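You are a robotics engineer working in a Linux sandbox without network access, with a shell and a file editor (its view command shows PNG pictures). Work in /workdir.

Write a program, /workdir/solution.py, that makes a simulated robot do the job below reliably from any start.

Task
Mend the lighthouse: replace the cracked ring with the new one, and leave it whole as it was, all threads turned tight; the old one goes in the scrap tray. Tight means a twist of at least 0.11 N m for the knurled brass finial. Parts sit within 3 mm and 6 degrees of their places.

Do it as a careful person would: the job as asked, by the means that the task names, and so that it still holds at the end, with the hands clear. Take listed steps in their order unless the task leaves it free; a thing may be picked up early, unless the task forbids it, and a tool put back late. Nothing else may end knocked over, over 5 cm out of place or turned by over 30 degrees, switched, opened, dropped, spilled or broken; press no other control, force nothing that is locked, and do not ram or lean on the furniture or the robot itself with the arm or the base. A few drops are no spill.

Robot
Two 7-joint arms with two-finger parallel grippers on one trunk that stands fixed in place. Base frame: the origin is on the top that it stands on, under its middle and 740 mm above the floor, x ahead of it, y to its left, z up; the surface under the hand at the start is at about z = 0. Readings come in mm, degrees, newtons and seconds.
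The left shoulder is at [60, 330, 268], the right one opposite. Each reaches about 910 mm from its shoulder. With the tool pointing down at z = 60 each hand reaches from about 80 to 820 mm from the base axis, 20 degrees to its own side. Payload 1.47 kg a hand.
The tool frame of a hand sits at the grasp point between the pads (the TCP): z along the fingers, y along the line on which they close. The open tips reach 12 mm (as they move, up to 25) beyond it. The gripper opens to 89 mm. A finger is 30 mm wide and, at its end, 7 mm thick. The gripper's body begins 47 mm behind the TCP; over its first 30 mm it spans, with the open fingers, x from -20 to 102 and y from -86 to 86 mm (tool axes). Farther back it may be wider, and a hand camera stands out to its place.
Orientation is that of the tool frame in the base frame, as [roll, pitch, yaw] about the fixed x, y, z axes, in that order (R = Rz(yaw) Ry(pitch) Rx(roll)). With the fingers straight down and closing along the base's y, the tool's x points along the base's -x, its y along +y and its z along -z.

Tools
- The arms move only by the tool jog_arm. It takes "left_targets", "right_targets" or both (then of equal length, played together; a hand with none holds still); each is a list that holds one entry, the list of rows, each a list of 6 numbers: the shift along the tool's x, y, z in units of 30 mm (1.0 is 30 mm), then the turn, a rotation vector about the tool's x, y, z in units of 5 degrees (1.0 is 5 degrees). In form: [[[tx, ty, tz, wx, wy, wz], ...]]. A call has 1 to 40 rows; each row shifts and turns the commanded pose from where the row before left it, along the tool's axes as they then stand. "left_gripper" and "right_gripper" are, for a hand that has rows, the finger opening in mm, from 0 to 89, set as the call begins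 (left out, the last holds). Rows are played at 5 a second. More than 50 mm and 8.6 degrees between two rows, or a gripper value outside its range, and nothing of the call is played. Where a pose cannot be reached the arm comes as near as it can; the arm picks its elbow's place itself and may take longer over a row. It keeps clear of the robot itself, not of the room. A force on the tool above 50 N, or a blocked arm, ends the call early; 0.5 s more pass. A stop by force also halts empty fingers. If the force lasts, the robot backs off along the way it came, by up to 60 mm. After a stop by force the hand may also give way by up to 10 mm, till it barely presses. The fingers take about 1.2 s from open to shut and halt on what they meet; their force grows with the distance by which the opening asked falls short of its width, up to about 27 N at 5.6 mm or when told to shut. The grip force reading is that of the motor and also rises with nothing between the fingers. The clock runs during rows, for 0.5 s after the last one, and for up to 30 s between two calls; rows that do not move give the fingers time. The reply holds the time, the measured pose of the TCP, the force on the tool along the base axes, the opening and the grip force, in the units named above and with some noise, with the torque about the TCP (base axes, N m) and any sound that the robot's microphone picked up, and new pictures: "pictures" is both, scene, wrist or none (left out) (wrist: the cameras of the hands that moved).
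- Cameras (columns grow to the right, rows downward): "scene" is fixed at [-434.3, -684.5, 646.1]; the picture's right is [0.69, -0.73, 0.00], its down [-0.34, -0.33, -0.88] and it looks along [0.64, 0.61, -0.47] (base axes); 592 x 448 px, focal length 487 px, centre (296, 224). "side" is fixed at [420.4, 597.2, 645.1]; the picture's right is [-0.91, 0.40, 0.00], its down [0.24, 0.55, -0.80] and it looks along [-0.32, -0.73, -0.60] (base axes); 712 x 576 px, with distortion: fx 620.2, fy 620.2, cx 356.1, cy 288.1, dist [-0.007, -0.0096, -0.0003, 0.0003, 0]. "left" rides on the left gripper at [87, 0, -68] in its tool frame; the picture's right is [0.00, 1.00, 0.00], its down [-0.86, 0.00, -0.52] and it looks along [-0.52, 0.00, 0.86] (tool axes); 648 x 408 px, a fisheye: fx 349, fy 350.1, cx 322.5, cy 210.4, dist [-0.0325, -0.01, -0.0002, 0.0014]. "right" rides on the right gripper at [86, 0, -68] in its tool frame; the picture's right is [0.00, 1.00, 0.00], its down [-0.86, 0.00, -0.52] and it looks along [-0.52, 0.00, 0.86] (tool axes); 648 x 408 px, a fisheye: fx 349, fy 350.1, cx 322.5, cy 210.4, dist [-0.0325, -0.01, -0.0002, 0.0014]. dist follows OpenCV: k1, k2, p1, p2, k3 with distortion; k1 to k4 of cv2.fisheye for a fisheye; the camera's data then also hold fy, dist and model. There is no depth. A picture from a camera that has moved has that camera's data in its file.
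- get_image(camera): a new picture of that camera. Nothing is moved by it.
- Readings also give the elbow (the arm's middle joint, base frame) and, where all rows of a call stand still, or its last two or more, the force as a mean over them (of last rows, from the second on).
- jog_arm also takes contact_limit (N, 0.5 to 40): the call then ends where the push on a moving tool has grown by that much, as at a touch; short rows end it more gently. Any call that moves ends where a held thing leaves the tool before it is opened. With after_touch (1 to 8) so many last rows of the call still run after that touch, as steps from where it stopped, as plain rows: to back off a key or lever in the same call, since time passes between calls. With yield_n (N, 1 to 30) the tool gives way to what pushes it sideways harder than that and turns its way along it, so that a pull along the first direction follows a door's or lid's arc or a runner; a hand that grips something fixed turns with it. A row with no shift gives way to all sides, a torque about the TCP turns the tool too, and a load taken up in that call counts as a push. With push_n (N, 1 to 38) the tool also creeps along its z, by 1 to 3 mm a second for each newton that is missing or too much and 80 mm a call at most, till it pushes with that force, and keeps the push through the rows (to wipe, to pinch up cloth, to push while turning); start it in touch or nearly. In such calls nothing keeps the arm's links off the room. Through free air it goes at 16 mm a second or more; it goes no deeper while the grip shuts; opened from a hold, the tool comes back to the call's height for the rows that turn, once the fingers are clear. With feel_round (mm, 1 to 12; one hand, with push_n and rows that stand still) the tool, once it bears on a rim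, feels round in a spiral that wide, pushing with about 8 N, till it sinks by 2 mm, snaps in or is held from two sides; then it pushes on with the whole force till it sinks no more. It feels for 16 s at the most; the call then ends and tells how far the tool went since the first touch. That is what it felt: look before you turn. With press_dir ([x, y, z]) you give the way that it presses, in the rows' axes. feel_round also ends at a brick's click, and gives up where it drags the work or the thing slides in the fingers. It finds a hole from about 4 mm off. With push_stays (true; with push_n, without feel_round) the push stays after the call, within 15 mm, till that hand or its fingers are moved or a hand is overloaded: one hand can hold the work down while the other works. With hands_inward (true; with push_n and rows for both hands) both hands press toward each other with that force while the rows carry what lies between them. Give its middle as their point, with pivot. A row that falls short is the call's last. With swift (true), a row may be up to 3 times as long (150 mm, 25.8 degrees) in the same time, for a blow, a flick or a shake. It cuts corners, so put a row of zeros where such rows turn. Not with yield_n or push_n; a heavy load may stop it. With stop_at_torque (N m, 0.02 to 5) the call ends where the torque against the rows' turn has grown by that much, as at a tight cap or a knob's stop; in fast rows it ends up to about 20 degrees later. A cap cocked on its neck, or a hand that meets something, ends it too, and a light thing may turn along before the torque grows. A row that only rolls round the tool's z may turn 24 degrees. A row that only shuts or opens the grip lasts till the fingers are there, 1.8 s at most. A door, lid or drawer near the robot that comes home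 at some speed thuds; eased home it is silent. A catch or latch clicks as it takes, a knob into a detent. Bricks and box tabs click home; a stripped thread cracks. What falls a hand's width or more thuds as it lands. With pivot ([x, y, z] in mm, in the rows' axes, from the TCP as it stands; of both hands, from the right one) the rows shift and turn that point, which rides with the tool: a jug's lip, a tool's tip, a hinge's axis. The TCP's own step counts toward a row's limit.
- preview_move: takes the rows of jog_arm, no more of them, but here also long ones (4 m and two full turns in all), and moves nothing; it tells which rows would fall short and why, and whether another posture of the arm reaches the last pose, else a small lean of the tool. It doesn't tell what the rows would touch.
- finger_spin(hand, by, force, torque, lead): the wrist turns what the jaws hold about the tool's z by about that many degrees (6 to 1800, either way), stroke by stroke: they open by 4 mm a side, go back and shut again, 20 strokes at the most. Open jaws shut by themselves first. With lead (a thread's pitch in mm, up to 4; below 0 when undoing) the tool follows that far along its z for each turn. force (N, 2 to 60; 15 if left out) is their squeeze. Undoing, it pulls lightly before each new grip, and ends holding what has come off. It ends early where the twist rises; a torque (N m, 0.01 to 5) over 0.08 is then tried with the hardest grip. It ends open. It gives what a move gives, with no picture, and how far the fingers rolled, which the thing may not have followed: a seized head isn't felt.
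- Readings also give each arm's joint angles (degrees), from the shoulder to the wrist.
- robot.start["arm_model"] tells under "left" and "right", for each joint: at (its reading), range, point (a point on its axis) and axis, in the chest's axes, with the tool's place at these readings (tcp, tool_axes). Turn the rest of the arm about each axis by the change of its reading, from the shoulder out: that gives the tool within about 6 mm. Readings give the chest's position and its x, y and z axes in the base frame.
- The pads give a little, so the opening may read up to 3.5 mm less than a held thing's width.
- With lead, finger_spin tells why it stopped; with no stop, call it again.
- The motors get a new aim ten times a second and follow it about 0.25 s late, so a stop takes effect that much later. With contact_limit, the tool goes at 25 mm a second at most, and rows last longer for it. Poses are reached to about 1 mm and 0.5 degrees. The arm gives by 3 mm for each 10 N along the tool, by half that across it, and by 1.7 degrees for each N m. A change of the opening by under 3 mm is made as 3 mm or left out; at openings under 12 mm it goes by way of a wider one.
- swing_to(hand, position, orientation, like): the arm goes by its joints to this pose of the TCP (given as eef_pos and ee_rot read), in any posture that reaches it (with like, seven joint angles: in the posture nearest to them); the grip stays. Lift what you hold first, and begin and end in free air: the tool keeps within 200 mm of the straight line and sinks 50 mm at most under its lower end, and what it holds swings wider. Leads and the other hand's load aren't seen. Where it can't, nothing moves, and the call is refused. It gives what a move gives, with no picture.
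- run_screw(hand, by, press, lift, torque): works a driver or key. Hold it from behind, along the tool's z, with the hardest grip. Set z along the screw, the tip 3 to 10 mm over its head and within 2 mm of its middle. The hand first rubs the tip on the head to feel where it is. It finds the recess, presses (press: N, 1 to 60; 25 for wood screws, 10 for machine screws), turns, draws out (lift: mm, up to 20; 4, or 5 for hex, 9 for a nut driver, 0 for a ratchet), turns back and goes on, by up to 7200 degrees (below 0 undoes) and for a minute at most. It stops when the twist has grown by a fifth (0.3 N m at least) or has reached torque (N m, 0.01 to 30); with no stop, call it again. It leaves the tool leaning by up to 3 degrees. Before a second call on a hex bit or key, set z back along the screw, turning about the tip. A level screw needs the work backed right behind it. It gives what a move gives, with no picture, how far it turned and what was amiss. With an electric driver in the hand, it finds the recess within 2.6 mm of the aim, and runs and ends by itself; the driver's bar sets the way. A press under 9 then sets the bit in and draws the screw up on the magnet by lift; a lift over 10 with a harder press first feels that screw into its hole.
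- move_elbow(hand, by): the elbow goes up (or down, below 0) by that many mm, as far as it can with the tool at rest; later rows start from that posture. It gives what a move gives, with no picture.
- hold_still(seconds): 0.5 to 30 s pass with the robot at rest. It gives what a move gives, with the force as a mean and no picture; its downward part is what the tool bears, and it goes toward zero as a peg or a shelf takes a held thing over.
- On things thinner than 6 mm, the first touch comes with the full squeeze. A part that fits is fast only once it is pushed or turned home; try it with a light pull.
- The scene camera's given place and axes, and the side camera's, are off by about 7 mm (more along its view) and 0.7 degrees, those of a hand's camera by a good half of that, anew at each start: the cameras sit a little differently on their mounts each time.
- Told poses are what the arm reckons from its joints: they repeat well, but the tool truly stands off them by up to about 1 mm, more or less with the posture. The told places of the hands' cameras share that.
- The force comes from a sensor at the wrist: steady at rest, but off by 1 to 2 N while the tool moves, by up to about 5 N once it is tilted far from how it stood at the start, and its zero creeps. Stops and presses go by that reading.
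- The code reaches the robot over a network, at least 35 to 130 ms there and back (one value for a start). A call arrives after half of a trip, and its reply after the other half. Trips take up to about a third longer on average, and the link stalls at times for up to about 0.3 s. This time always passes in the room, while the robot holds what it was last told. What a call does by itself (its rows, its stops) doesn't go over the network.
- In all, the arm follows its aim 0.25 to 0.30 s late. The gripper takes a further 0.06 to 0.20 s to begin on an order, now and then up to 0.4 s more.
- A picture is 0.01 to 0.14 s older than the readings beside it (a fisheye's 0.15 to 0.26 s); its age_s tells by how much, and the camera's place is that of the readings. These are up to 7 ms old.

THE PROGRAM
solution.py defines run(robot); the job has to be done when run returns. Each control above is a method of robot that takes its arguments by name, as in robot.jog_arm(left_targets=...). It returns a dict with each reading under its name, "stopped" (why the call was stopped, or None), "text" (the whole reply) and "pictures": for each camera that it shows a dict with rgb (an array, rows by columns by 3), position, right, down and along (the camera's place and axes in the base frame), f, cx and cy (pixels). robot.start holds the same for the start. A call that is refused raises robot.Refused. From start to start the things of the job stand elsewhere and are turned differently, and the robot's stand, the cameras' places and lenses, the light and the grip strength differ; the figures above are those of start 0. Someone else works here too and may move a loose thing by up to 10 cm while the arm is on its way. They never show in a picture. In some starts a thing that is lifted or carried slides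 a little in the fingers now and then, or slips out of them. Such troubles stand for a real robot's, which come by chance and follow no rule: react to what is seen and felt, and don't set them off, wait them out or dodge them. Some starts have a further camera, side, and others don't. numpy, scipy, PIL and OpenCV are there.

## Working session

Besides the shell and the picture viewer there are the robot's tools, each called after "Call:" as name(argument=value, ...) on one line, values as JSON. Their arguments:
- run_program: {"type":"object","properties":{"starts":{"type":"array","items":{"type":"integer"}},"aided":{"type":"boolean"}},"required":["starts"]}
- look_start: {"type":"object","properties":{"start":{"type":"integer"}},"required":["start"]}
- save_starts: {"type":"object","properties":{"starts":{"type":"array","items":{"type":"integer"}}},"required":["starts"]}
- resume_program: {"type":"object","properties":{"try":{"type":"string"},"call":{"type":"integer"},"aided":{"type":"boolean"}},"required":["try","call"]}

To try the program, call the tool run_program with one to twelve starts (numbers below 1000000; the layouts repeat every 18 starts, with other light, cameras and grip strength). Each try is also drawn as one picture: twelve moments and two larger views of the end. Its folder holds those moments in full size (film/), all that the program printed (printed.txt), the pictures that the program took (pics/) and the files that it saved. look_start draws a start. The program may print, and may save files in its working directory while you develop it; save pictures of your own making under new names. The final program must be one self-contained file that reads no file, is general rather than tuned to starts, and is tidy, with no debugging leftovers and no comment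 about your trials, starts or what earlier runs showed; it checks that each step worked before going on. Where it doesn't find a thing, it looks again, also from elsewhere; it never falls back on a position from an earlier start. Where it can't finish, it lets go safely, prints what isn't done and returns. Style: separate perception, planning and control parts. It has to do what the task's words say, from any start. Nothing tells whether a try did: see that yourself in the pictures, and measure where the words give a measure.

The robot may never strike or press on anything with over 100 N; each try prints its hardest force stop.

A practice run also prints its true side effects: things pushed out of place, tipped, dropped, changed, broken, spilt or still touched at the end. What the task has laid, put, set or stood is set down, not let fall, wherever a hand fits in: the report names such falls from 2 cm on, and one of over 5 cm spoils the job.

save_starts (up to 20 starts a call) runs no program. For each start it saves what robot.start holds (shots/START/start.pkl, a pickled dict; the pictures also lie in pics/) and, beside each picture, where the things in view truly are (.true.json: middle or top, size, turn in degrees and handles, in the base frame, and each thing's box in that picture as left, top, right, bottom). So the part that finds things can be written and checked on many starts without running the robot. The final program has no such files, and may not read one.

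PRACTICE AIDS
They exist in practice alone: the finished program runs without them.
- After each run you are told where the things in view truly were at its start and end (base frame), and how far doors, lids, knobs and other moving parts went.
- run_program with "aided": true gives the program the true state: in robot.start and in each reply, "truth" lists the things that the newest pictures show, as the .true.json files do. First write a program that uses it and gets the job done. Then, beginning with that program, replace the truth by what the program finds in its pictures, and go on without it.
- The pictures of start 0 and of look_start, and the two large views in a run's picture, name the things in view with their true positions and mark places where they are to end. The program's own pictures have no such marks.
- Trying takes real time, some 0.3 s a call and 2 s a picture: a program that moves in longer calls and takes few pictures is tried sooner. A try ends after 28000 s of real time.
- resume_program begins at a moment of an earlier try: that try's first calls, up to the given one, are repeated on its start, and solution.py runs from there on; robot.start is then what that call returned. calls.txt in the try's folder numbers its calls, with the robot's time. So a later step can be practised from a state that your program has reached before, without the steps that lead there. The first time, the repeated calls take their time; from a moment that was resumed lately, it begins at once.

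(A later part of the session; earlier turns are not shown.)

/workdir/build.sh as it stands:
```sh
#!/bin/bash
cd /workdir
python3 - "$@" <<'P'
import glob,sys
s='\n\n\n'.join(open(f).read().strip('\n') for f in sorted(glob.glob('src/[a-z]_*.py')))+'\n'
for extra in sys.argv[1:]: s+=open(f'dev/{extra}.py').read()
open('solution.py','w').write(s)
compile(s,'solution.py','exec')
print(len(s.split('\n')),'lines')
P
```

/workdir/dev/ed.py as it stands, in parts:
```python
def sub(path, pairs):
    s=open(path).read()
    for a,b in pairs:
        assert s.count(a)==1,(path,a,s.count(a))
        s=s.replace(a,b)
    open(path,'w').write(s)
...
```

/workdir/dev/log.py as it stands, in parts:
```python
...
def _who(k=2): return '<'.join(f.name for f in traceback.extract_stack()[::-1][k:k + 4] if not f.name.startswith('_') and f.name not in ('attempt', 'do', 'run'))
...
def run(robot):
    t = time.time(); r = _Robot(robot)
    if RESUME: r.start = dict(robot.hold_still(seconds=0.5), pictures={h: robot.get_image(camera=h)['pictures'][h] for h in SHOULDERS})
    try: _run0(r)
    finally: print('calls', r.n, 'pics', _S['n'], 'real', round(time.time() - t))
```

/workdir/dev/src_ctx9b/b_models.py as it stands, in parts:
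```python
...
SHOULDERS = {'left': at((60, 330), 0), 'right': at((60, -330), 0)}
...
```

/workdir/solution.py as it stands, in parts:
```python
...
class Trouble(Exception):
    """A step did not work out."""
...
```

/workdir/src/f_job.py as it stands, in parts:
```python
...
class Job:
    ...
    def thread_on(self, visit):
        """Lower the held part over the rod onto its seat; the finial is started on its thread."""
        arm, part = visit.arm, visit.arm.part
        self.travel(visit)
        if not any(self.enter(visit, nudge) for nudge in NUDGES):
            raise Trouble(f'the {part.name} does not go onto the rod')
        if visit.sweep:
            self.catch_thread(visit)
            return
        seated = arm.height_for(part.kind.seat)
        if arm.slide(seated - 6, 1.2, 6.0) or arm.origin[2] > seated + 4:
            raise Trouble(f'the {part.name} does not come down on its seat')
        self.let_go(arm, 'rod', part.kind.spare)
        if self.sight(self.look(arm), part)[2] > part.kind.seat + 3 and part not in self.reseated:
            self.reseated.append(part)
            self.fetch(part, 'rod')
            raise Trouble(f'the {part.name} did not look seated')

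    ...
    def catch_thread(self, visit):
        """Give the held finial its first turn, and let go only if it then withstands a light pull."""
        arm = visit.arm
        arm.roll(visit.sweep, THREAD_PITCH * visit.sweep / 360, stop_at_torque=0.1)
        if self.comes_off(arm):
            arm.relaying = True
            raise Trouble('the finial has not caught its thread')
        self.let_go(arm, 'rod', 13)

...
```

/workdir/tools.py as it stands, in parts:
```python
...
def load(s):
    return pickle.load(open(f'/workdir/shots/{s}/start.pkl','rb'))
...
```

```bash
cd /workdir && grep -n "PRINT\|STEP" runs/040_start185/log.txt | head -30; n=$(grep -n "finial has left" runs/040_start185/log.txt | head -1 | cut -d: -f1); sed -n "$((n-22)),$((n+25))p" runs/040_start185/log.txt | cut -c1-230
```

```text
1:STEP 0 survey after call 0
20:STEP 1 bring finial table after call 14
83:STEP 2 bring roof table after call 81
106:STEP 3 bring lantern table after call 102
127:STEP 4 bring gallery table after call 121
151:STEP 5 bring cracked ring tray after call 143
184:STEP 6 bring new ring rod after call 172
222:STEP 7 bring gallery rod after call 207
252:STEP 8 bring lantern rod after call 235
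284:STEP 9 bring roof rod after call 265
292:PRINT Trying again: the roof is not where it was.
333:STEP 10 bring finial rod after call 312
344:PRINT Trying again: the finial has left the fingers.
383:PRINT Trying again: the finial is nowhere to be seen.
425:PRINT Trying again: the finial is nowhere to be seen.
463:PRINT Trying again: the finial is nowhere to be seen.
499:PRINT Trying again: the finial is nowhere to be seen.
546:PRINT Trying again: the finial is nowhere to be seen.
590:PRINT Trying again: the finial is nowhere to be seen.
631:PRINT Trying again: the finial is nowhere to be seen.
632:PRINT Giving up: a step failed too often.
635:PRINT Not done: the finial is not on the lighthouse; the finial has not been tightened.
636:PRINT calls 634 pics 104 real 1242
303 546.0 l feel<slide [190.3, -101.1, 141.4] [180.0, 0.0, -68.0] F [0.2, 0.0, 0.5] T 0.0 op 48.0 17.4 J [55, 3, 17, 128, -1, 48, 6] E [24, -63] stopped in row 9 (left hand): the force on the tool changed by as much
304 547.1 l wait<relieve<slide<thread_on [190.3, -101.2, 141.4] [180.0, 0.0, -68.0] F [0.1, 0.1, 0.5] T 0.0 op 48.0 17.8 J [55, 3, 17, 128, -1, 48, 6] E [24, -63] 
305 548.4 l feel<slide [190.9, -101.0, 141.3] [180.0, 0.0, -68.0] F [0.1, 0.0, 0.3] T -0.01 op 48.0 18.0 J [55, 3, 17, 128, -1, 48, 5] E [24, -63] stopped in row 4 (left hand): the force on the tool changed by as much
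306 549.5 l wait<relieve<slide<thread_on [190.9, -101.0, 141.3] [180.0, 0.0, -68.0] F [0.3, 0.3, 0.5] T 0.0 op 48.0 17.0 J [55, 3, 17, 128, -1, 48, 6] E [24, -63] 
307 550.9 l feel<slide [190.7, -101.0, 141.3] [180.0, 0.0, -68.0] F [0.1, 0.1, 0.7] T 0.0 op 48.0 16.9 J [55, 3, 17, 128, -1, 48, 6] E [24, -63] stopped in row 4 (left hand): the force on the tool changed by as much
308 552.0 l wait<relieve<slide<thread_on [190.6, -100.9, 141.3] [180.0, 0.0, -68.0] F [0.2, -0.1, 0.1] T 0.0 op 48.0 17.4 J [55, 3, 17, 128, -1, 48, 6] E [24, -63] 
309 553.5 l set_fingers<let_go<thread_on [190.9, -100.7, 141.3] [-179.9, 0.3, -68.0] F [0.2, -0.1, -0.1] T 0.0 op 63.7 0.0 J [55, 3, 17, 128, -1, 48, 6] E [24, -63] 
310 554.9 l go<come_out [189.7, -100.6, 193.8] [-179.9, 0.2, -68.0] F [0.0, 0.0, -0.2] T -0.01 op 63.7 0.0 J [55, -1, 18, 124, 0, 57, 4] E [11, -43] 
PIC 44 look<thread_on<deliver<bring
   fit blue [ 190.  -100.4    0. ] 0.74 moved 0.2 err [-0.  -0.4  0. ] tilt 0 yaw -90.0
   onrod green [ 190.8 -100.7  117.3] 0.95 err [-0.2 -0.7  0.3] tilt 0 yaw -88.0
STEP 10 bring finial rod after call 312
   plan pick<fetch<bring 1856 0.2s ['l [389. -19.] roll 0 tilt 0 sw 0.0 c 0.1+0.0', 'l [ 190. -100.] roll 90 tilt 0 sw -180 c 1.5+0.0'] 0
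315 560.2 l go<travel [389.0, -18.3, 132.0] [179.9, 0.0, -46.5] F [0.0, 0.2, 0.0] T 0.0 op 38.7 0.1 J [40, 8, 6, 123, -1, 48, 0] E [69, -67] 
PIC 45 look<take<fetch<bring
   fit yellow [389.3 -18.9   0. ] 0.95 moved 0.3 err [0.3 0.1 0. ] tilt 0 yaw -149.0
318 566.7 l feel<go_in [389.3, -18.6, 27.0] [179.9, 0.0, -46.5] F [-0.1, 0.0, 0.1] T 0.0 op 38.7 0.0 J [40, 21, 5, 126, -3, 32, 2] E [113, -104] 
PIC 46 look<take<fetch<bring
   fit yellow [389.5 -19.1   0. ] 0.86 moved 0.3 err [ 0.5 -0.1  0. ] tilt 0 yaw -149.0
321 569.2 l go<trim [389.3, -18.7, 27.9] [-179.6, -0.1, -47.0] F [-0.2, -0.1, -0.2] T -0.01 op 38.7 0.0 J [41, 21, 5, 126, -4, 32, 3] E [112, -106] 
322 570.6 l set_fingers<shut_on<take [389.3, -18.7, 27.9] [-179.6, -0.1, -47.0] F [-0.3, 0.2, -0.1] T -0.01 op 22.7 17.6 J [41, 21, 5, 126, -4, 32, 3] E [112, -106] 
323 572.0 l go<come_out [389.6, -18.4, 132.1] [179.9, 0.1, -47.0] F [-0.2, 0.2, -0.2] T -0.02 op 20.5 0.0 J [39, 9, 7, 122, -1, 48, 0] E [71, -67] stopped in row 5 (left hand): the held thing left the tool; the comman
PRINT Trying again: the finial has left the fingers.
324 573.5 l set_fingers<back_off [389.4, -18.2, 131.9] [179.9, 0.1, -47.0] F [-0.2, -0.1, -0.2] T -0.01 op 35.5 0.0 J [39, 8, 7, 123, -1, 48, 0] E [71, -67] 
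325 574.7 l go<come_out [390.2, -19.0, 132.6] [179.9, 0.2, -47.0] F [-0.1, -0.3, -0.1] T -0.01 op 35.5 0.1 J [39, 9, 7, 122, -1, 48, 0] E [71, -67] 
   plan best<lookout<find<recover 101 0.1s ['l [460. -19.] roll 0 tilt 0 sw 0.0 c 0.3+0.0'] 0
327 577.5 l go<travel [458.3, -18.4, 345.2] [180.0, -0.1, -41.2] F [0.0, -0.1, 0.1] T 0.0 op 88.3 0.0 J [36, 10, 5, 85, -1, 84, 0] E [80, -65] 
PIC 47 look<find<recover<bring
   fit yellow [ 110.7 -107.4    0. ] 0.55 moved 8.7 lean 90 to 346 err [-255.3  -58.4   29. ] tilt 180 yaw 72.0
   fit yellow [ 111.9 -113.3    0. ] 0.71 moved 2.7 lean 144 to 355 err [-254.1  -64.3   29. ] tilt 180 yaw 72.0
   plan best<lookout<find<recover 115 0.1s ['l [355.  42.] roll 0 tilt 0 sw 0.0 c 0.0+0.0'] 0
331 581.4 l go<travel [355.4, 41.6, 345.3] [-179.9, 0.2, -44.2] F [-0.1, 0.0, 0.0] T 0.0 op 88.3 0.0 J [36, -12, 7, 110, 1, 81, -1] E [-15, 2] 
PIC 48 look<find<recover<bring
   plan best<lookout<find<recover 111 0.1s ['l [355. -79.] roll 0 tilt 0 sw 0.0 c 0.2+0.0'] 0
335 585.3 l go<travel [354.1, -79.9, 345.1] [180.0, -0.1, -54.3] F [-0.2, 0.2, -0.2] T -0.01 op 88.3 0.1 J [41, 5, 13, 91, -1, 83, 1] E [49, -60] 
PIC 49 look<find<recover<bring
   plan best<lookout<find<recover 118 0.1s ['l [300.   0.] roll 0 tilt 0 sw 0.0 c 0.0+0.0'] 0
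339 588.9 l go<travel [300.2, 0.2, 344.9] [-179.9, -0.3, -53.9] F [-0.2, -0.2, 0.1] T -0.01 op 88.3 0.0 J [39, -14, 12, 112, 3, 81, -2] E [-24, 6] 
PIC 50 look<find<recover<bring
   plan best<lookout<find<recover 71 0.4s ['l [300. 260.] roll 0 tilt 0 sw 0.0 c 0.9+0.0'] 0
343 593.6 l go<travel [357.4, 243.3, 345.0] [-179.8, 0.0, -16.3] F [-0.2, 0.1, -0.1] T -0.01 op 88.3 0.0 J [24, -32, -5, 127, -3, 85, 3] E [-102, 52] 
PIC 51 look<find<recover<bring
   fit yellow [ 119.5 -173.7    0. ] 0.63 moved 6.3 err [-245.5 -129.7   29. ] tilt 180 yaw 72.0
   fit yellow [ 122.6 -172.5    0. ] 0.60 moved 7.9 lean 90 to 266 err [-242.4 -128.5   29. ] tilt 180 yaw 72.0
   fit yellow [ 120.8 -171.3    0. ] 0.63 moved 8.7 lean 144 to 154 err [-244.2 -127.3   29. ] tilt 180 yaw 72.0
347 597.6 l go<rest [398.7, 359.5, 399.5] [-180.0, 0.0, 5.2] F [0.1, 0.0, 0.1] T -0.01 op 88.3 0.0 J [14, -25, -14, 112, -6, 92, 6] E [-76, 32] 
348 598.6 l lift_elbow<rest<make_way_for<can_do [398.7, 359.5, 399.5] [-180.0, 0.0, 5.2] F [0.1, 0.0, 0.1] T 0.0 op 88.3 0.1 J [14, -25, -14, 112, -6, 92, 6] E [-76, 32] 
   plan best<lookout<find<recover 71 0.4s ['r [ 300. -260.] roll 0 tilt 0 sw 0.0 c 0.9+0.0'] 2.0
```

View /workdir/runs/040_start185/film.png

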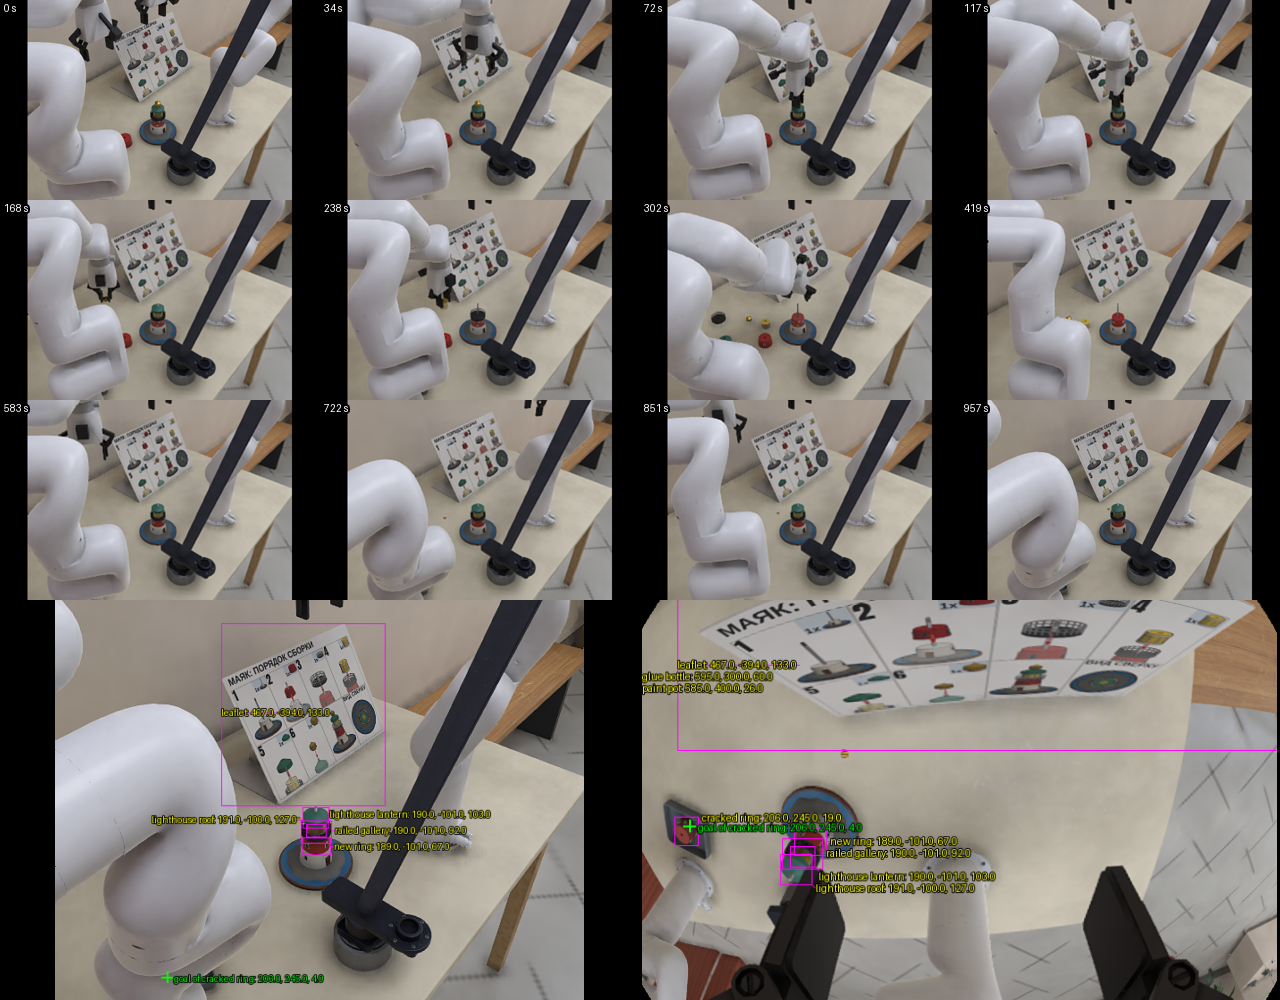

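```bash
cd /workdir && for s in 188 164 120; do echo == $s; awk '/STEP 10/,/STEP 11/' runs/040_start$s/log.txt | grep -v "^PIC" | tail -n +9 | sed 's/ J \[[^]]*\] E \[[^]]*\]//' | cut -c1-175; done
```

```text
== 188
   plan best<put<deliver<bring 17 0.1s ['r [240. 150.] roll 90 tilt 0 sw -180 c 1.9+0.0'] 0
439 749.6 r go<travel [240.8, 149.6, 196.7] [179.8, -0.1, 159.3] F [0.1, 0.0, -0.6] T 0.0 op 22.8 17.7 
   held yellow [-0.3  0.  27.3] 0.0 score 0.66 change [ 0.   0.  -0.3] err [-0.3 -0.4 -0.5] tilt 1 yaw 91.0
   fit blue [239.9 149.5   0. ] 0.76 moved 0.4 err [-0.1 -0.5  0. ] tilt 0 yaw -90.0
442 752.1 r go<trim [239.0, 149.9, 178.8] [-179.8, 0.2, 159.7] F [0.0, -0.4, -1.1] T 0.0 op 22.8 17.8 
443 753.3 r go<trim [239.7, 149.5, 177.8] [179.7, -0.1, 159.2] F [0.2, 0.2, -0.6] T 0.0 op 22.8 18.0 
444 755.9 r feel<slide [239.9, 149.9, 170.7] [-179.6, -0.2, 159.2] F [0.0, 0.3, 0.1] T 0.01 op 22.8 17.9 stopped in row 10 (right hand): the force on the tool changed by as mu
445 756.9 r wait<relieve<slide<enter [239.9, 149.9, 170.7] [-179.6, -0.2, 159.2] F [-0.3, 0.0, 0.0] T 0.01 op 22.8 18.4 
446 758.0 r feel<slide [239.8, 149.8, 170.6] [180.0, -0.2, 159.3] F [-0.1, -0.5, 0.1] T 0.01 op 22.8 18.1 stopped in row 3 (right hand): the force on the tool changed by as mu
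447 759.1 r wait<relieve<slide<enter [239.8, 149.8, 170.6] [180.0, -0.2, 159.2] F [0.1, -0.3, -0.3] T 0.0 op 22.8 18.2 
448 762.3 r roll<catch_thread<thread_on [239.8, 149.3, 170.3] [-179.6, 0.3, -20.7] F [2.5, 1.2, -0.7] T -0.01 op 22.8 18.0 
449 763.5 r feel<slide [239.8, 149.4, 170.3] [180.0, 0.0, -20.7] F [0.6, 0.0, 0.1] T -0.01 op 22.8 18.0 stopped in row 3 (right hand): the force on the tool changed by as muc
450 764.6 r wait<relieve<slide<comes_off [239.8, 149.5, 170.3] [180.0, 0.1, -20.7] F [0.4, 0.0, 0.0] T 0.0 op 22.8 17.4 
451 766.0 r set_fingers<let_go<catch_thread [239.6, 149.3, 169.9] [180.0, 0.1, -20.7] F [-0.2, -0.4, 0.0] T 0.0 op 36.0 0.1 
452 767.2 r go<come_out [239.8, 149.5, 197.7] [179.7, 0.0, -20.7] F [-0.2, -0.1, -0.1] T 0.0 op 36.0 0.1 
STEP 11 tighten after call 452
== 164
307 533.2 r go<come_out [280.7, -46.7, 132.3] [-179.8, 0.0, 52.5] F [-0.3, 0.1, -0.3] T 0.0 op 22.8 18.2 
   plan best<put<deliver<bring 23 0.1s ['r [220. 134.] roll 90 tilt 0 sw -180 c 1.8+0.0'] 0
309 537.6 r go<travel [220.0, 134.5, 197.2] [-180.0, 0.0, 160.8] F [-0.2, 0.0, -0.3] T 0.02 op 22.8 18.4 
   held yellow [ 0.  0. 27.] 0.0 score 0.76 change [ 0.   0.  -0.1] err [-1.  -0.1 -0.1] tilt 0 yaw 47.0
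   fit blue [219.9 134.    0. ] 0.73 moved 0.3 err [ 0.9 -1.   0. ] tilt 0 yaw 45.0
312 540.0 r go<trim [219.3, 133.8, 178.2] [-180.0, 0.0, 161.3] F [-0.1, -0.2, -0.3] T 0.01 op 22.8 18.1 
313 542.2 r feel<slide [219.7, 134.1, 170.0] [-180.0, 0.0, 161.3] F [0.1, 0.2, 0.6] T 0.0 op 22.8 18.1 stopped in row 8 (right hand): the force on the tool changed by as muc
314 543.3 r wait<relieve<slide<enter [219.7, 134.1, 170.0] [-180.0, 0.0, 161.3] F [0.0, 0.3, 0.3] T 0.0 op 22.8 18.2 
315 544.5 r feel<slide [219.7, 134.1, 170.0] [-180.0, 0.0, 161.3] F [0.0, 0.3, 0.7] T 0.0 op 22.8 17.9 stopped in row 3 (right hand): the force on the tool changed by as muc
316 545.5 r wait<relieve<slide<enter [219.7, 134.1, 170.0] [-180.0, 0.0, 161.3] F [-0.1, 0.2, 0.6] T 0.0 op 22.8 18.5 
317 548.7 r roll<catch_thread<thread_on [219.3, 134.2, 169.5] [179.9, 0.1, -19.0] F [-0.3, 0.4, 0.2] T 0.0 op 22.8 18.4 
318 550.1 r feel<slide [219.3, 134.2, 169.5] [179.9, 0.1, -18.9] F [-0.3, 0.1, -0.1] T 0.01 op 22.8 18.4 stopped in row 4 (right hand): the force on the tool changed by as muc
319 551.1 r wait<relieve<slide<comes_off [219.3, 134.2, 169.5] [179.9, 0.1, -18.9] F [-0.3, 0.4, 0.6] T 0.01 op 22.8 18.2 
320 552.5 r set_fingers<let_go<catch_thread [219.3, 134.2, 169.5] [179.9, 0.1, -18.9] F [-0.4, 0.4, 0.4] T 0.02 op 36.0 0.0 
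321 553.7 r go<come_out [220.1, 133.3, 197.1] [-179.6, 0.1, -18.9] F [-0.2, 0.1, 0.3] T 0.01 op 36.0 0.0 
STEP 11 tighten after call 321
== 120
330 587.0 l go<come_out [270.2, 59.4, 132.2] [-179.9, 0.2, -52.2] F [0.0, -0.3, -0.7] T 0.02 op 22.8 17.6 
   plan best<put<deliver<bring 23 0.1s ['l [ 190. -100.] roll 90 tilt 0 sw -180 c 1.5+0.0'] 0
332 590.5 l go<travel [189.8, -100.6, 197.6] [179.9, 0.1, 16.8] F [0.0, -0.2, -0.7] T 0.02 op 22.8 17.5 
   held yellow [-0.   0.  27.7] 0.0 score 0.74 change [ 0.  0. -0.] err [-0.4  0.4  0.1] tilt 0 yaw 90.0
   fit blue [ 190.  -100.1    0. ] 0.75 moved 0.3 err [ 0.  -0.1  0. ] tilt 0 yaw -90.0
335 592.9 l go<trim [190.8, -100.2, 178.6] [179.9, 0.0, 16.8] F [-0.1, -0.3, -0.6] T 0.02 op 22.8 17.4 
336 594.1 l go<trim [189.6, -99.8, 178.4] [179.9, 0.0, 16.8] F [-0.2, 0.1, -0.9] T 0.02 op 22.8 18.0 
337 596.3 l feel<slide [189.8, -99.8, 170.5] [179.9, 0.0, 16.8] F [0.0, -0.2, 0.2] T 0.03 op 22.8 18.4 stopped in row 8 (left hand): the force on the tool changed by as much
338 597.4 l wait<relieve<slide<enter [189.8, -99.8, 170.5] [179.9, 0.0, 16.8] F [-0.1, -0.2, 0.2] T 0.02 op 22.8 17.8 
339 598.5 l feel<slide [189.8, -99.9, 170.4] [-179.9, -0.1, 16.8] F [-0.3, -0.6, 0.0] T 0.03 op 22.8 17.3 stopped in row 3 (left hand): the force on the tool changed by as muc
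340 599.5 l wait<relieve<slide<enter [189.8, -99.9, 170.4] [-179.9, -0.1, 16.8] F [-0.3, -0.4, 0.0] T 0.04 op 22.8 18.1 
341 602.3 l roll<catch_thread<thread_on [190.0, -99.7, 169.9] [179.9, 0.1, -162.9] F [0.1, -0.7, 0.1] T 0.01 op 22.8 17.5 
342 603.6 l feel<slide [190.0, -99.7, 169.9] [179.9, 0.1, -162.8] F [0.0, -0.1, -0.3] T 0.01 op 22.8 17.9 stopped in row 4 (left hand): the force on the tool changed by as muc
343 604.6 l wait<relieve<slide<comes_off [189.9, -99.7, 169.9] [179.9, 0.1, -162.8] F [-0.1, -0.2, 0.1] T 0.01 op 22.8 18.1 
344 606.0 l set_fingers<let_go<catch_thread [189.9, -99.7, 169.9] [179.9, 0.1, -162.8] F [-0.1, -0.1, -0.1] T 0.03 op 36.0 0.0 
345 607.2 l go<come_out [189.3, -100.7, 198.0] [179.9, 0.1, -162.8] F [-0.1, 0.0, -0.3] T 0.02 op 36.0 0.0 
STEP 11 tighten after call 345
```

```bash
cd /workdir && grep "STEP 10" runs/040_start164/log.txt runs/040_start188/log.txt && cat > dev/inj.py <<'E'
RESUME = ('040_start164', 10)
_fs1 = fit_slid; _I = {'n': 0}
def fit_slid(view, last):
    h, s = _fs1(view, last)
    if 'aim' in _who() and _I['n'] == 0:
        _I['n'] = 1
        return replace(h, offset=h.offset + [-5.5, 0, 2.5]), 1.0
    if 'aim' in _who() and _I['n'] == 1 and abs(last.offset[0]) > 4: return last, 1.0
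    return h, s
E
./build.sh log inj
```

```text
runs/040_start164/log.txt:STEP 10 bring finial rod after call 296
runs/040_start188/log.txt:STEP 10 bring finial rod after call 427
2077 lines
```

Call:
resume_program(try="040_start164", call=296, aided=true)

```text
start 164: the program crashed; ended at 519 s after 3 calls; force stops 0; side effects: none; picture: runs/041_start164/film.png
truly, at the start (base frame, mm): new ring middle [103.0, 112.0, 15.0], turned 68.0 degrees; railed gallery middle [219.0, 134.0, 92.0], turned 45.0 degrees; lighthouse lantern middle [219.0, 134.0, 103.0], turned 45.0 degrees; lighthouse roof middle [219.0, 134.0, 127.0], turned 45.0 degrees; knurled brass finial middle [219.0, 134.0, 148.0], turned 45.0 degrees; cracked ring middle [219.0, 134.0, 67.0], turned 45.0 degrees; mayak scrap top [107.0, -166.0, 4.0], turned 65.0 degrees; leaflet middle [378.0, 495.0, 133.0], turned 50.0 degrees; lighthouse rock middle [219.0, 134.0, 73.0], turned 45.0 degrees
truly, at the end (base frame, mm): new ring middle [220.0, 134.0, 67.0], turned 45.0 degrees; railed gallery middle [219.0, 134.0, 92.0], turned 45.0 degrees; lighthouse lantern middle [220.0, 134.0, 103.0], turned 46.0 degrees; lighthouse roof middle [219.0, 134.0, 127.0], turned 45.0 degrees; knurled brass finial middle [281.0, -45.0, 11.0], turned -61.0 degrees; cracked ring middle [108.0, -166.0, 19.0], turned -179.0 degrees; mayak scrap top [107.0, -166.0, 4.0], turned 65.0 degrees; lighthouse rock middle [219.0, 135.0, 73.0], turned 45.0 degrees; leaflet middle [378.0, 495.0, 133.0], turned 50.0 degrees; scrap tray middle [107.0, -166.0, 13.0], turned 65.0 degrees
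calls 0 pics 0 real 2
Traceback (most recent call last):
  File "solution.py", line 2066, in run
    try: _run0(r)
         ~~~~~^^^
  File "solution.py", line 1957, in run
    job = Job(robot)
  File "solution.py", line 1422, in __init__
    self.arms = [Arm(robot, side) for side in SHOULDERS]
                 ~~~^^^^^^^^^^^^^
  File "solution.py", line 1223, in __init__
    self.chain = Chain(robot.start['arm_model'][side], np.array(robot.start['chest position']))
                       ~~~~~~~~~~~^^^^^^^^^^^^^
KeyError: 'arm_model'
```

```bash
cd /workdir && ls shots | head -3 && python3 - <<'E'
s=open('dev/log.py').read()
s=s.replace("for h in SHOULDERS})\n","for h in SHOULDERS}, arm_model=pickle.load(open('/workdir/shots/0/start.pkl', 'rb'))['arm_model'])\n")
open('dev/log.py','w').write(s)
E
./build.sh log inj
```

```text
0
1
10
2077 lines
```

Call:
resume_program(try="040_start164", call=296, aided=true)

```text
start 164: the program ran to its end; ended at 767 s after 123 calls; force stops 0; side effects: none; picture: runs/042_start164/film.png
truly, at the start (base frame, mm): new ring middle [103.0, 112.0, 15.0], turned 68.0 degrees; railed gallery middle [219.0, 134.0, 92.0], turned 45.0 degrees; lighthouse lantern middle [219.0, 134.0, 103.0], turned 45.0 degrees; lighthouse roof middle [219.0, 134.0, 127.0], turned 45.0 degrees; knurled brass finial middle [219.0, 134.0, 148.0], turned 45.0 degrees; cracked ring middle [219.0, 134.0, 67.0], turned 45.0 degrees; mayak scrap top [107.0, -166.0, 4.0], turned 65.0 degrees; leaflet middle [378.0, 495.0, 133.0], turned 50.0 degrees; lighthouse rock middle [219.0, 134.0, 73.0], turned 45.0 degrees
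truly, at the end (base frame, mm): new ring middle [220.0, 135.0, 67.0], turned 45.0 degrees; railed gallery middle [220.0, 135.0, 92.0], turned 45.0 degrees; lighthouse lantern middle [220.0, 135.0, 103.0], turned 45.0 degrees; lighthouse roof middle [219.0, 134.0, 127.0], turned 43.0 degrees; knurled brass finial middle [220.0, 135.0, 148.0], turned 0.0 degrees; cracked ring middle [108.0, -166.0, 19.0], turned -179.0 degrees; mayak scrap top [107.0, -166.0, 4.0], turned 65.0 degrees; leaflet middle [378.0, 495.0, 133.0], turned 50.0 degrees
Trying again: the finial has not caught its thread.
The finial bore a twist of 0.15 N m.
The lighthouse is mended.
calls 120 pics 12 real 360
```

```bash
cd /workdir && awk '/STEP 10/,/STEP 11/' runs/042_start164/log.txt | grep -v "^PIC" | tail -n +9 | sed 's/ J \[[^]]*\] E \[[^]]*\]//' | cut -c1-160
```

```text
11 534.2 r go<come_out [280.4, -46.5, 132.9] [-179.9, 0.0, 52.5] F [-0.1, 0.2, -0.2] T 0.0 op 22.8 18.0 
   plan best<put<deliver<bring 23 0.1s ['r [220. 134.] roll 90 tilt 0 sw -180 c 1.8+0.0'] 0
13 538.5 r go<travel [219.4, 134.6, 196.4] [179.8, 0.3, 160.7] F [0.0, -0.1, 0.0] T 0.0 op 22.8 18.4 
   held yellow [ 0.1 -0.  27.4] 0.0 score 0.77 change [ 0.  -0.   0.1] err [-0.7 -0.2  0.1] tilt 1 yaw 47.0
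   fit blue [219.8 134.    0. ] 0.73 moved 0.2 err [ 0.8 -1.   0. ] tilt 0 yaw 45.0
16 540.9 r go<aim [214.7, 135.7, 199.6] [-179.8, -0.1, 161.1] F [-0.2, 0.2, -0.2] T 0.01 op 22.8 18.7 
   held yellow [-5.4 -0.  33.7] 0.0 score 0.90 change [ 0.  -0.   3.8] err [-6.1 -0.2  6.1] tilt 0 yaw 47.0
   fit blue [219.5 133.9   0. ] 0.73 moved 0.3 err [ 0.5 -1.1  0. ] tilt 0 yaw 45.0
19 543.3 r go<trim [213.9, 135.8, 180.7] [-179.8, -0.1, 161.1] F [0.0, 0.2, 0.0] T 0.0 op 22.8 18.8 
20 546.0 r feel<slide [214.1, 136.1, 173.2] [179.9, 0.3, 161.1] F [-0.4, 0.1, 1.1] T 0.0 op 22.8 18.3 stopped in row 10 (right hand): the force on the tool chan
21 547.0 r wait<relieve<slide<enter [214.2, 136.1, 173.2] [179.9, 0.3, 161.1] F [-0.1, 0.1, 0.5] T 0.0 op 22.8 18.5 
22 548.2 r feel<slide [214.2, 136.4, 173.2] [179.9, 0.3, 161.1] F [-0.2, -0.2, 0.5] T 0.0 op 22.8 18.5 stopped in row 3 (right hand): the force on the tool chan
23 549.3 r wait<relieve<slide<enter [214.2, 136.4, 173.2] [179.9, 0.3, 161.1] F [-0.1, -0.3, 0.4] T 0.0 op 22.8 18.2 
24 552.4 r roll<catch_thread<thread_on [214.6, 136.4, 173.1] [-179.9, 0.1, -18.6] F [-0.4, 0.9, 2.8] T 0.01 op 22.8 18.4 
25 554.8 r feel<slide [214.5, 135.4, 179.2] [-180.0, 0.1, -18.9] F [-0.3, 0.1, -0.3] T 0.0 op 22.8 18.2 
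PRINT Trying again: the finial has not caught its thread.
26 555.9 r wait<relieve<come_out<back_off [214.5, 135.4, 179.0] [-180.0, 0.1, -18.9] F [-0.3, 0.2, -0.2] T 0.01 op 22.8 18.8 
27 557.9 r feel<slide [214.2, 136.1, 199.7] [-180.0, 0.1, -18.9] F [0.0, 0.2, -0.4] T 0.0 op 22.8 18.6 
   plan best<park<deliver<bring 150 0.1s ['r [279. -46.] roll 0 tilt 0 sw 0.0 c 2.3+0.0'] 0
29 561.9 r go<travel [283.3, -41.5, 135.3] [180.0, 0.0, 52.5] F [-0.2, 0.1, -0.4] T 0.02 op 22.8 18.4 
   held yellow [-5.4 -0.  33.8] 0.0 score 0.91 change [ 0.  -0.   3.9] err [-7.   0.2  6.4] tilt 0 yaw -61.0
32 564.3 r go<trim [282.3, -41.4, 138.8] [180.0, 0.0, 52.4] F [-0.3, 0.2, -0.5] T 0.01 op 22.8 18.2 
33 569.3 r feel<go_in [282.9, -41.9, 40.8] [179.9, 0.0, 52.4] F [0.0, 0.2, 0.1] T 0.02 op 22.8 18.9 
34 572.5 r feel<set_down [282.7, -42.0, 27.1] [179.9, 0.0, 52.4] F [0.3, 0.2, 0.6] T 0.01 op 22.8 18.5 stopped in row 13 (right hand): the force on the tool cha
35 573.6 r wait<relieve<set_down<deliver [282.7, -42.0, 27.1] [179.9, 0.0, 52.4] F [-0.1, 0.1, 0.4] T 0.01 op 22.8 18.2 
36 575.0 r set_fingers<let_go<set_down [282.7, -42.0, 27.1] [179.9, 0.0, 52.4] F [-0.2, 0.1, -0.1] T 0.02 op 39.3 0.1 
37 576.6 r go<come_out [281.6, -41.9, 138.6] [180.0, 0.0, 52.4] F [-0.6, 0.2, 0.3] T 0.0 op 39.3 0.1 
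   fit yellow [282.9 -41.5   0. ] 0.93 moved 6.0 err [-0.1 -0.5  0. ] tilt 0 yaw -61.0
   plan pick<fetch<bring 1856 0.2s ['r [283. -41.] roll 0 tilt 0 sw 0.0 c 0.0+0.0', 'r [219. 134.] roll 50 tilt 0 sw -180 c 2.5+0.0'] 0
42 579.9 r go<travel [282.9, -41.0, 132.8] [180.0, 0.0, 52.4] F [-0.2, 0.2, 0.5] T 0.02 op 39.3 0.0 
   fit yellow [282.9 -41.5   0. ] 0.94 moved 0.0 err [-0.1 -0.5  0. ] tilt 0 yaw -61.0
45 586.4 r feel<go_in [283.4, -41.0, 26.9] [179.9, 0.0, 52.4] F [-0.6, 0.2, 0.2] T 0.01 op 39.3 0.0 
   fit yellow [282.7 -41.9   0. ] 0.87 moved 0.5 err [-0.3 -0.9  0. ] tilt 0 yaw -61.0
48 588.8 r go<trim [282.5, -41.4, 28.0] [179.9, 0.0, 52.4] F [-0.1, 0.2, 0.2] T 0.01 op 39.3 0.2 
49 589.9 r go<trim [282.7, -42.4, 26.8] [179.9, 0.0, 52.4] F [-0.3, 0.1, 0.3] T 0.01 op 39.3 0.0 
50 591.5 r set_fingers<shut_on<take [282.8, -42.5, 26.8] [179.9, 0.0, 52.4] F [-0.1, 0.2, 0.2] T 0.01 op 22.8 18.8 
51 593.3 r go<come_out [282.7, -43.2, 132.5] [-179.6, -0.2, 52.4] F [-0.2, 0.2, -0.2] T 0.0 op 22.8 18.1 
   plan best<put<deliver<bring 23 0.1s ['r [219. 134.] roll 50 tilt 0 sw -180 c 2.5+0.0'] 0
53 596.6 r go<travel [221.1, 134.0, 196.5] [180.0, 0.0, 120.6] F [-0.1, 0.1, -0.5] T 0.01 op 22.8 18.0 
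   held yellow [ 0.4  0.  26.6] 0.0 score 0.76 change [ 0.   0.  -0.2] err [-1.1  0.4  0.1] tilt 1 yaw 6.0
   fit blue [220.  134.2   0. ] 0.70 moved 0.6 err [ 1.  -0.8  0. ] tilt 0 yaw 45.0
56 599.0 r go<trim [219.3, 133.9, 177.7] [-179.9, 0.0, 121.1] F [-0.4, 0.4, -0.2] T 0.01 op 22.8 18.8 
57 600.2 r go<trim [220.2, 134.3, 177.6] [-180.0, 0.0, 121.1] F [-0.4, 0.1, 0.0] T 0.02 op 22.8 18.3 
58 602.4 r feel<slide [220.0, 133.6, 169.5] [-179.9, 0.1, 121.1] F [-1.1, -1.2, -0.2] T 0.01 op 22.8 18.6 stopped in row 8 (right hand): the force on the tool c
59 603.5 r wait<relieve<slide<enter [220.0, 133.6, 169.5] [-179.9, 0.1, 121.1] F [-1.5, -2.0, -0.5] T 0.01 op 22.8 18.3 
60 604.6 r relieve<slide<enter [220.0, 133.6, 169.5] [-179.9, 0.1, 121.1] F [-1.4, -1.8, -0.4] T 0.01 op 22.8 18.2 
61 605.8 r relieve<slide<enter [220.0, 133.6, 169.5] [-179.9, 0.1, 121.1] F [-0.5, -0.5, 0.0] T 0.01 op 22.8 18.4 
62 607.1 r feel<slide [220.0, 133.6, 169.5] [-179.9, 0.0, 121.1] F [-0.4, 0.0, 0.4] T 0.0 op 22.8 18.8 stopped in row 3 (right hand): the force on the tool chan
63 608.1 r wait<relieve<slide<enter [220.0, 133.6, 169.5] [-179.9, 0.0, 121.1] F [-0.3, 0.1, 0.5] T 0.0 op 22.8 18.3 
64 610.9 r roll<catch_thread<thread_on [219.3, 134.9, 169.1] [180.0, -0.1, -58.9] F [-1.6, 2.9, -0.8] T 0.02 op 22.8 18.2 
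65 612.2 r feel<slide [219.3, 135.0, 169.1] [179.9, -0.2, -58.7] F [-0.9, 1.4, -0.5] T -0.01 op 22.8 18.5 stopped in row 4 (right hand): the force on the tool c
66 613.3 r wait<relieve<slide<comes_off [219.3, 134.9, 169.1] [179.9, -0.2, -58.6] F [-1.0, 2.8, -1.0] T 0.0 op 22.8 18.7 
67 614.5 r relieve<slide<comes_off [219.3, 134.9, 169.1] [179.9, -0.2, -58.6] F [-1.3, 3.0, -0.7] T 0.0 op 22.8 18.7 
68 615.6 r relieve<slide<comes_off [219.3, 134.9, 169.1] [179.9, -0.3, -58.6] F [-0.3, 0.6, 0.0] T 0.01 op 22.8 18.5 
69 617.0 r set_fingers<let_go<catch_thread [219.3, 134.9, 169.1] [179.9, -0.3, -58.6] F [0.0, 0.1, 0.0] T 0.01 op 36.0 0.1 
70 618.2 r go<come_out [220.8, 134.0, 197.0] [179.9, -0.3, -58.6] F [-0.3, 0.3, 0.0] T 0.01 op 36.0 0.1 
STEP 11 tighten after call 70
```

```bash
cd /workdir && python3 - <<'E'
import sys; sys.path.insert(0,'dev')
from ed import sub
sub('src/f_job.py',[('''            raise Trouble(f'the {part.name} does not go onto the rod')
''','''            arm.relaying = True
            raise Trouble(f'the {part.name} does not go onto the rod')
''')])
E
./build.sh && cp solution.py dev/final_v2.py && rm -rf dev/src_ctx10 && cp -r src dev/src_ctx10 && diff dev/final_v1.py solution.py; awk 'length>120' solution.py | wc -l; grep -n "open(\|pickle\|truth" solution.py
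```

```text
1967 lines
726a727,741
> def fit_slid(view, last):
>     """As fit_held, for a part whose sheen blurs its outline: only its slide along its own axis is read."""
>     shape = last.kind.shape
> 
>     def hold_of(x):
>         return replace(last, offset=last.offset - x[0] * hand_frame(0, last.tilt)[2])
> 
>     def pose_of(x):
>         return hold_of(x).pose(view.origin, view.frame)
> 
>     slide = max(np.arange(-2, 10.1, 0.5), key=lambda s: agreement(view, shape, *pose_of([s])) - 0.02 * abs(s))
>     x = refine([view], shape, pose_of, [slide], 3.0)
>     return hold_of(x), agreement(view, shape, *pose_of(x))
> 
> 
1495c1510
<             hold, score = fit_held(view, arm.hold)
---
>             hold, score = (fit_slid if arm.part.kind is FINIAL else fit_held)(view, arm.hold)
1770c1785
<         """Lower the held part over the rod onto its seat; the finial is screwed down."""
---
>         """Lower the held part over the rod onto its seat; the finial is started on its thread."""
1773a1789
>             arm.relaying = True
1776,1779c1792
<             arm.part_with('rod')
<             arm.roll(visit.sweep, THREAD_PITCH * visit.sweep / 360, stop_at_torque=0.1)
<             arm.set_fingers(FINIAL.width + 13)
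<             self.come_out(arm)
---
>             self.catch_thread(visit)
1857a1871,1875
>     @staticmethod
>     def comes_off(arm):
>         """Pull lightly at the gripped finial; tells whether it came up."""
>         return arm.slide(arm.origin[2] + 7, 1.0, 4.0)
> 
1870c1888
<                 if arm.slide(arm.origin[2] + 7, 1.0, 4.0):
---
>                 if self.comes_off(arm):
1872a1891,1899
> 
>     def catch_thread(self, visit):
>         """Give the held finial its first turn, and let go only if it then withstands a light pull."""
>         arm = visit.arm
>         arm.roll(visit.sweep, THREAD_PITCH * visit.sweep / 360, stop_at_torque=0.1)
>         if self.comes_off(arm):
>             arm.relaying = True
>             raise Trouble('the finial has not caught its thread')
>         self.let_go(arm, 'rod', 13)
0
```

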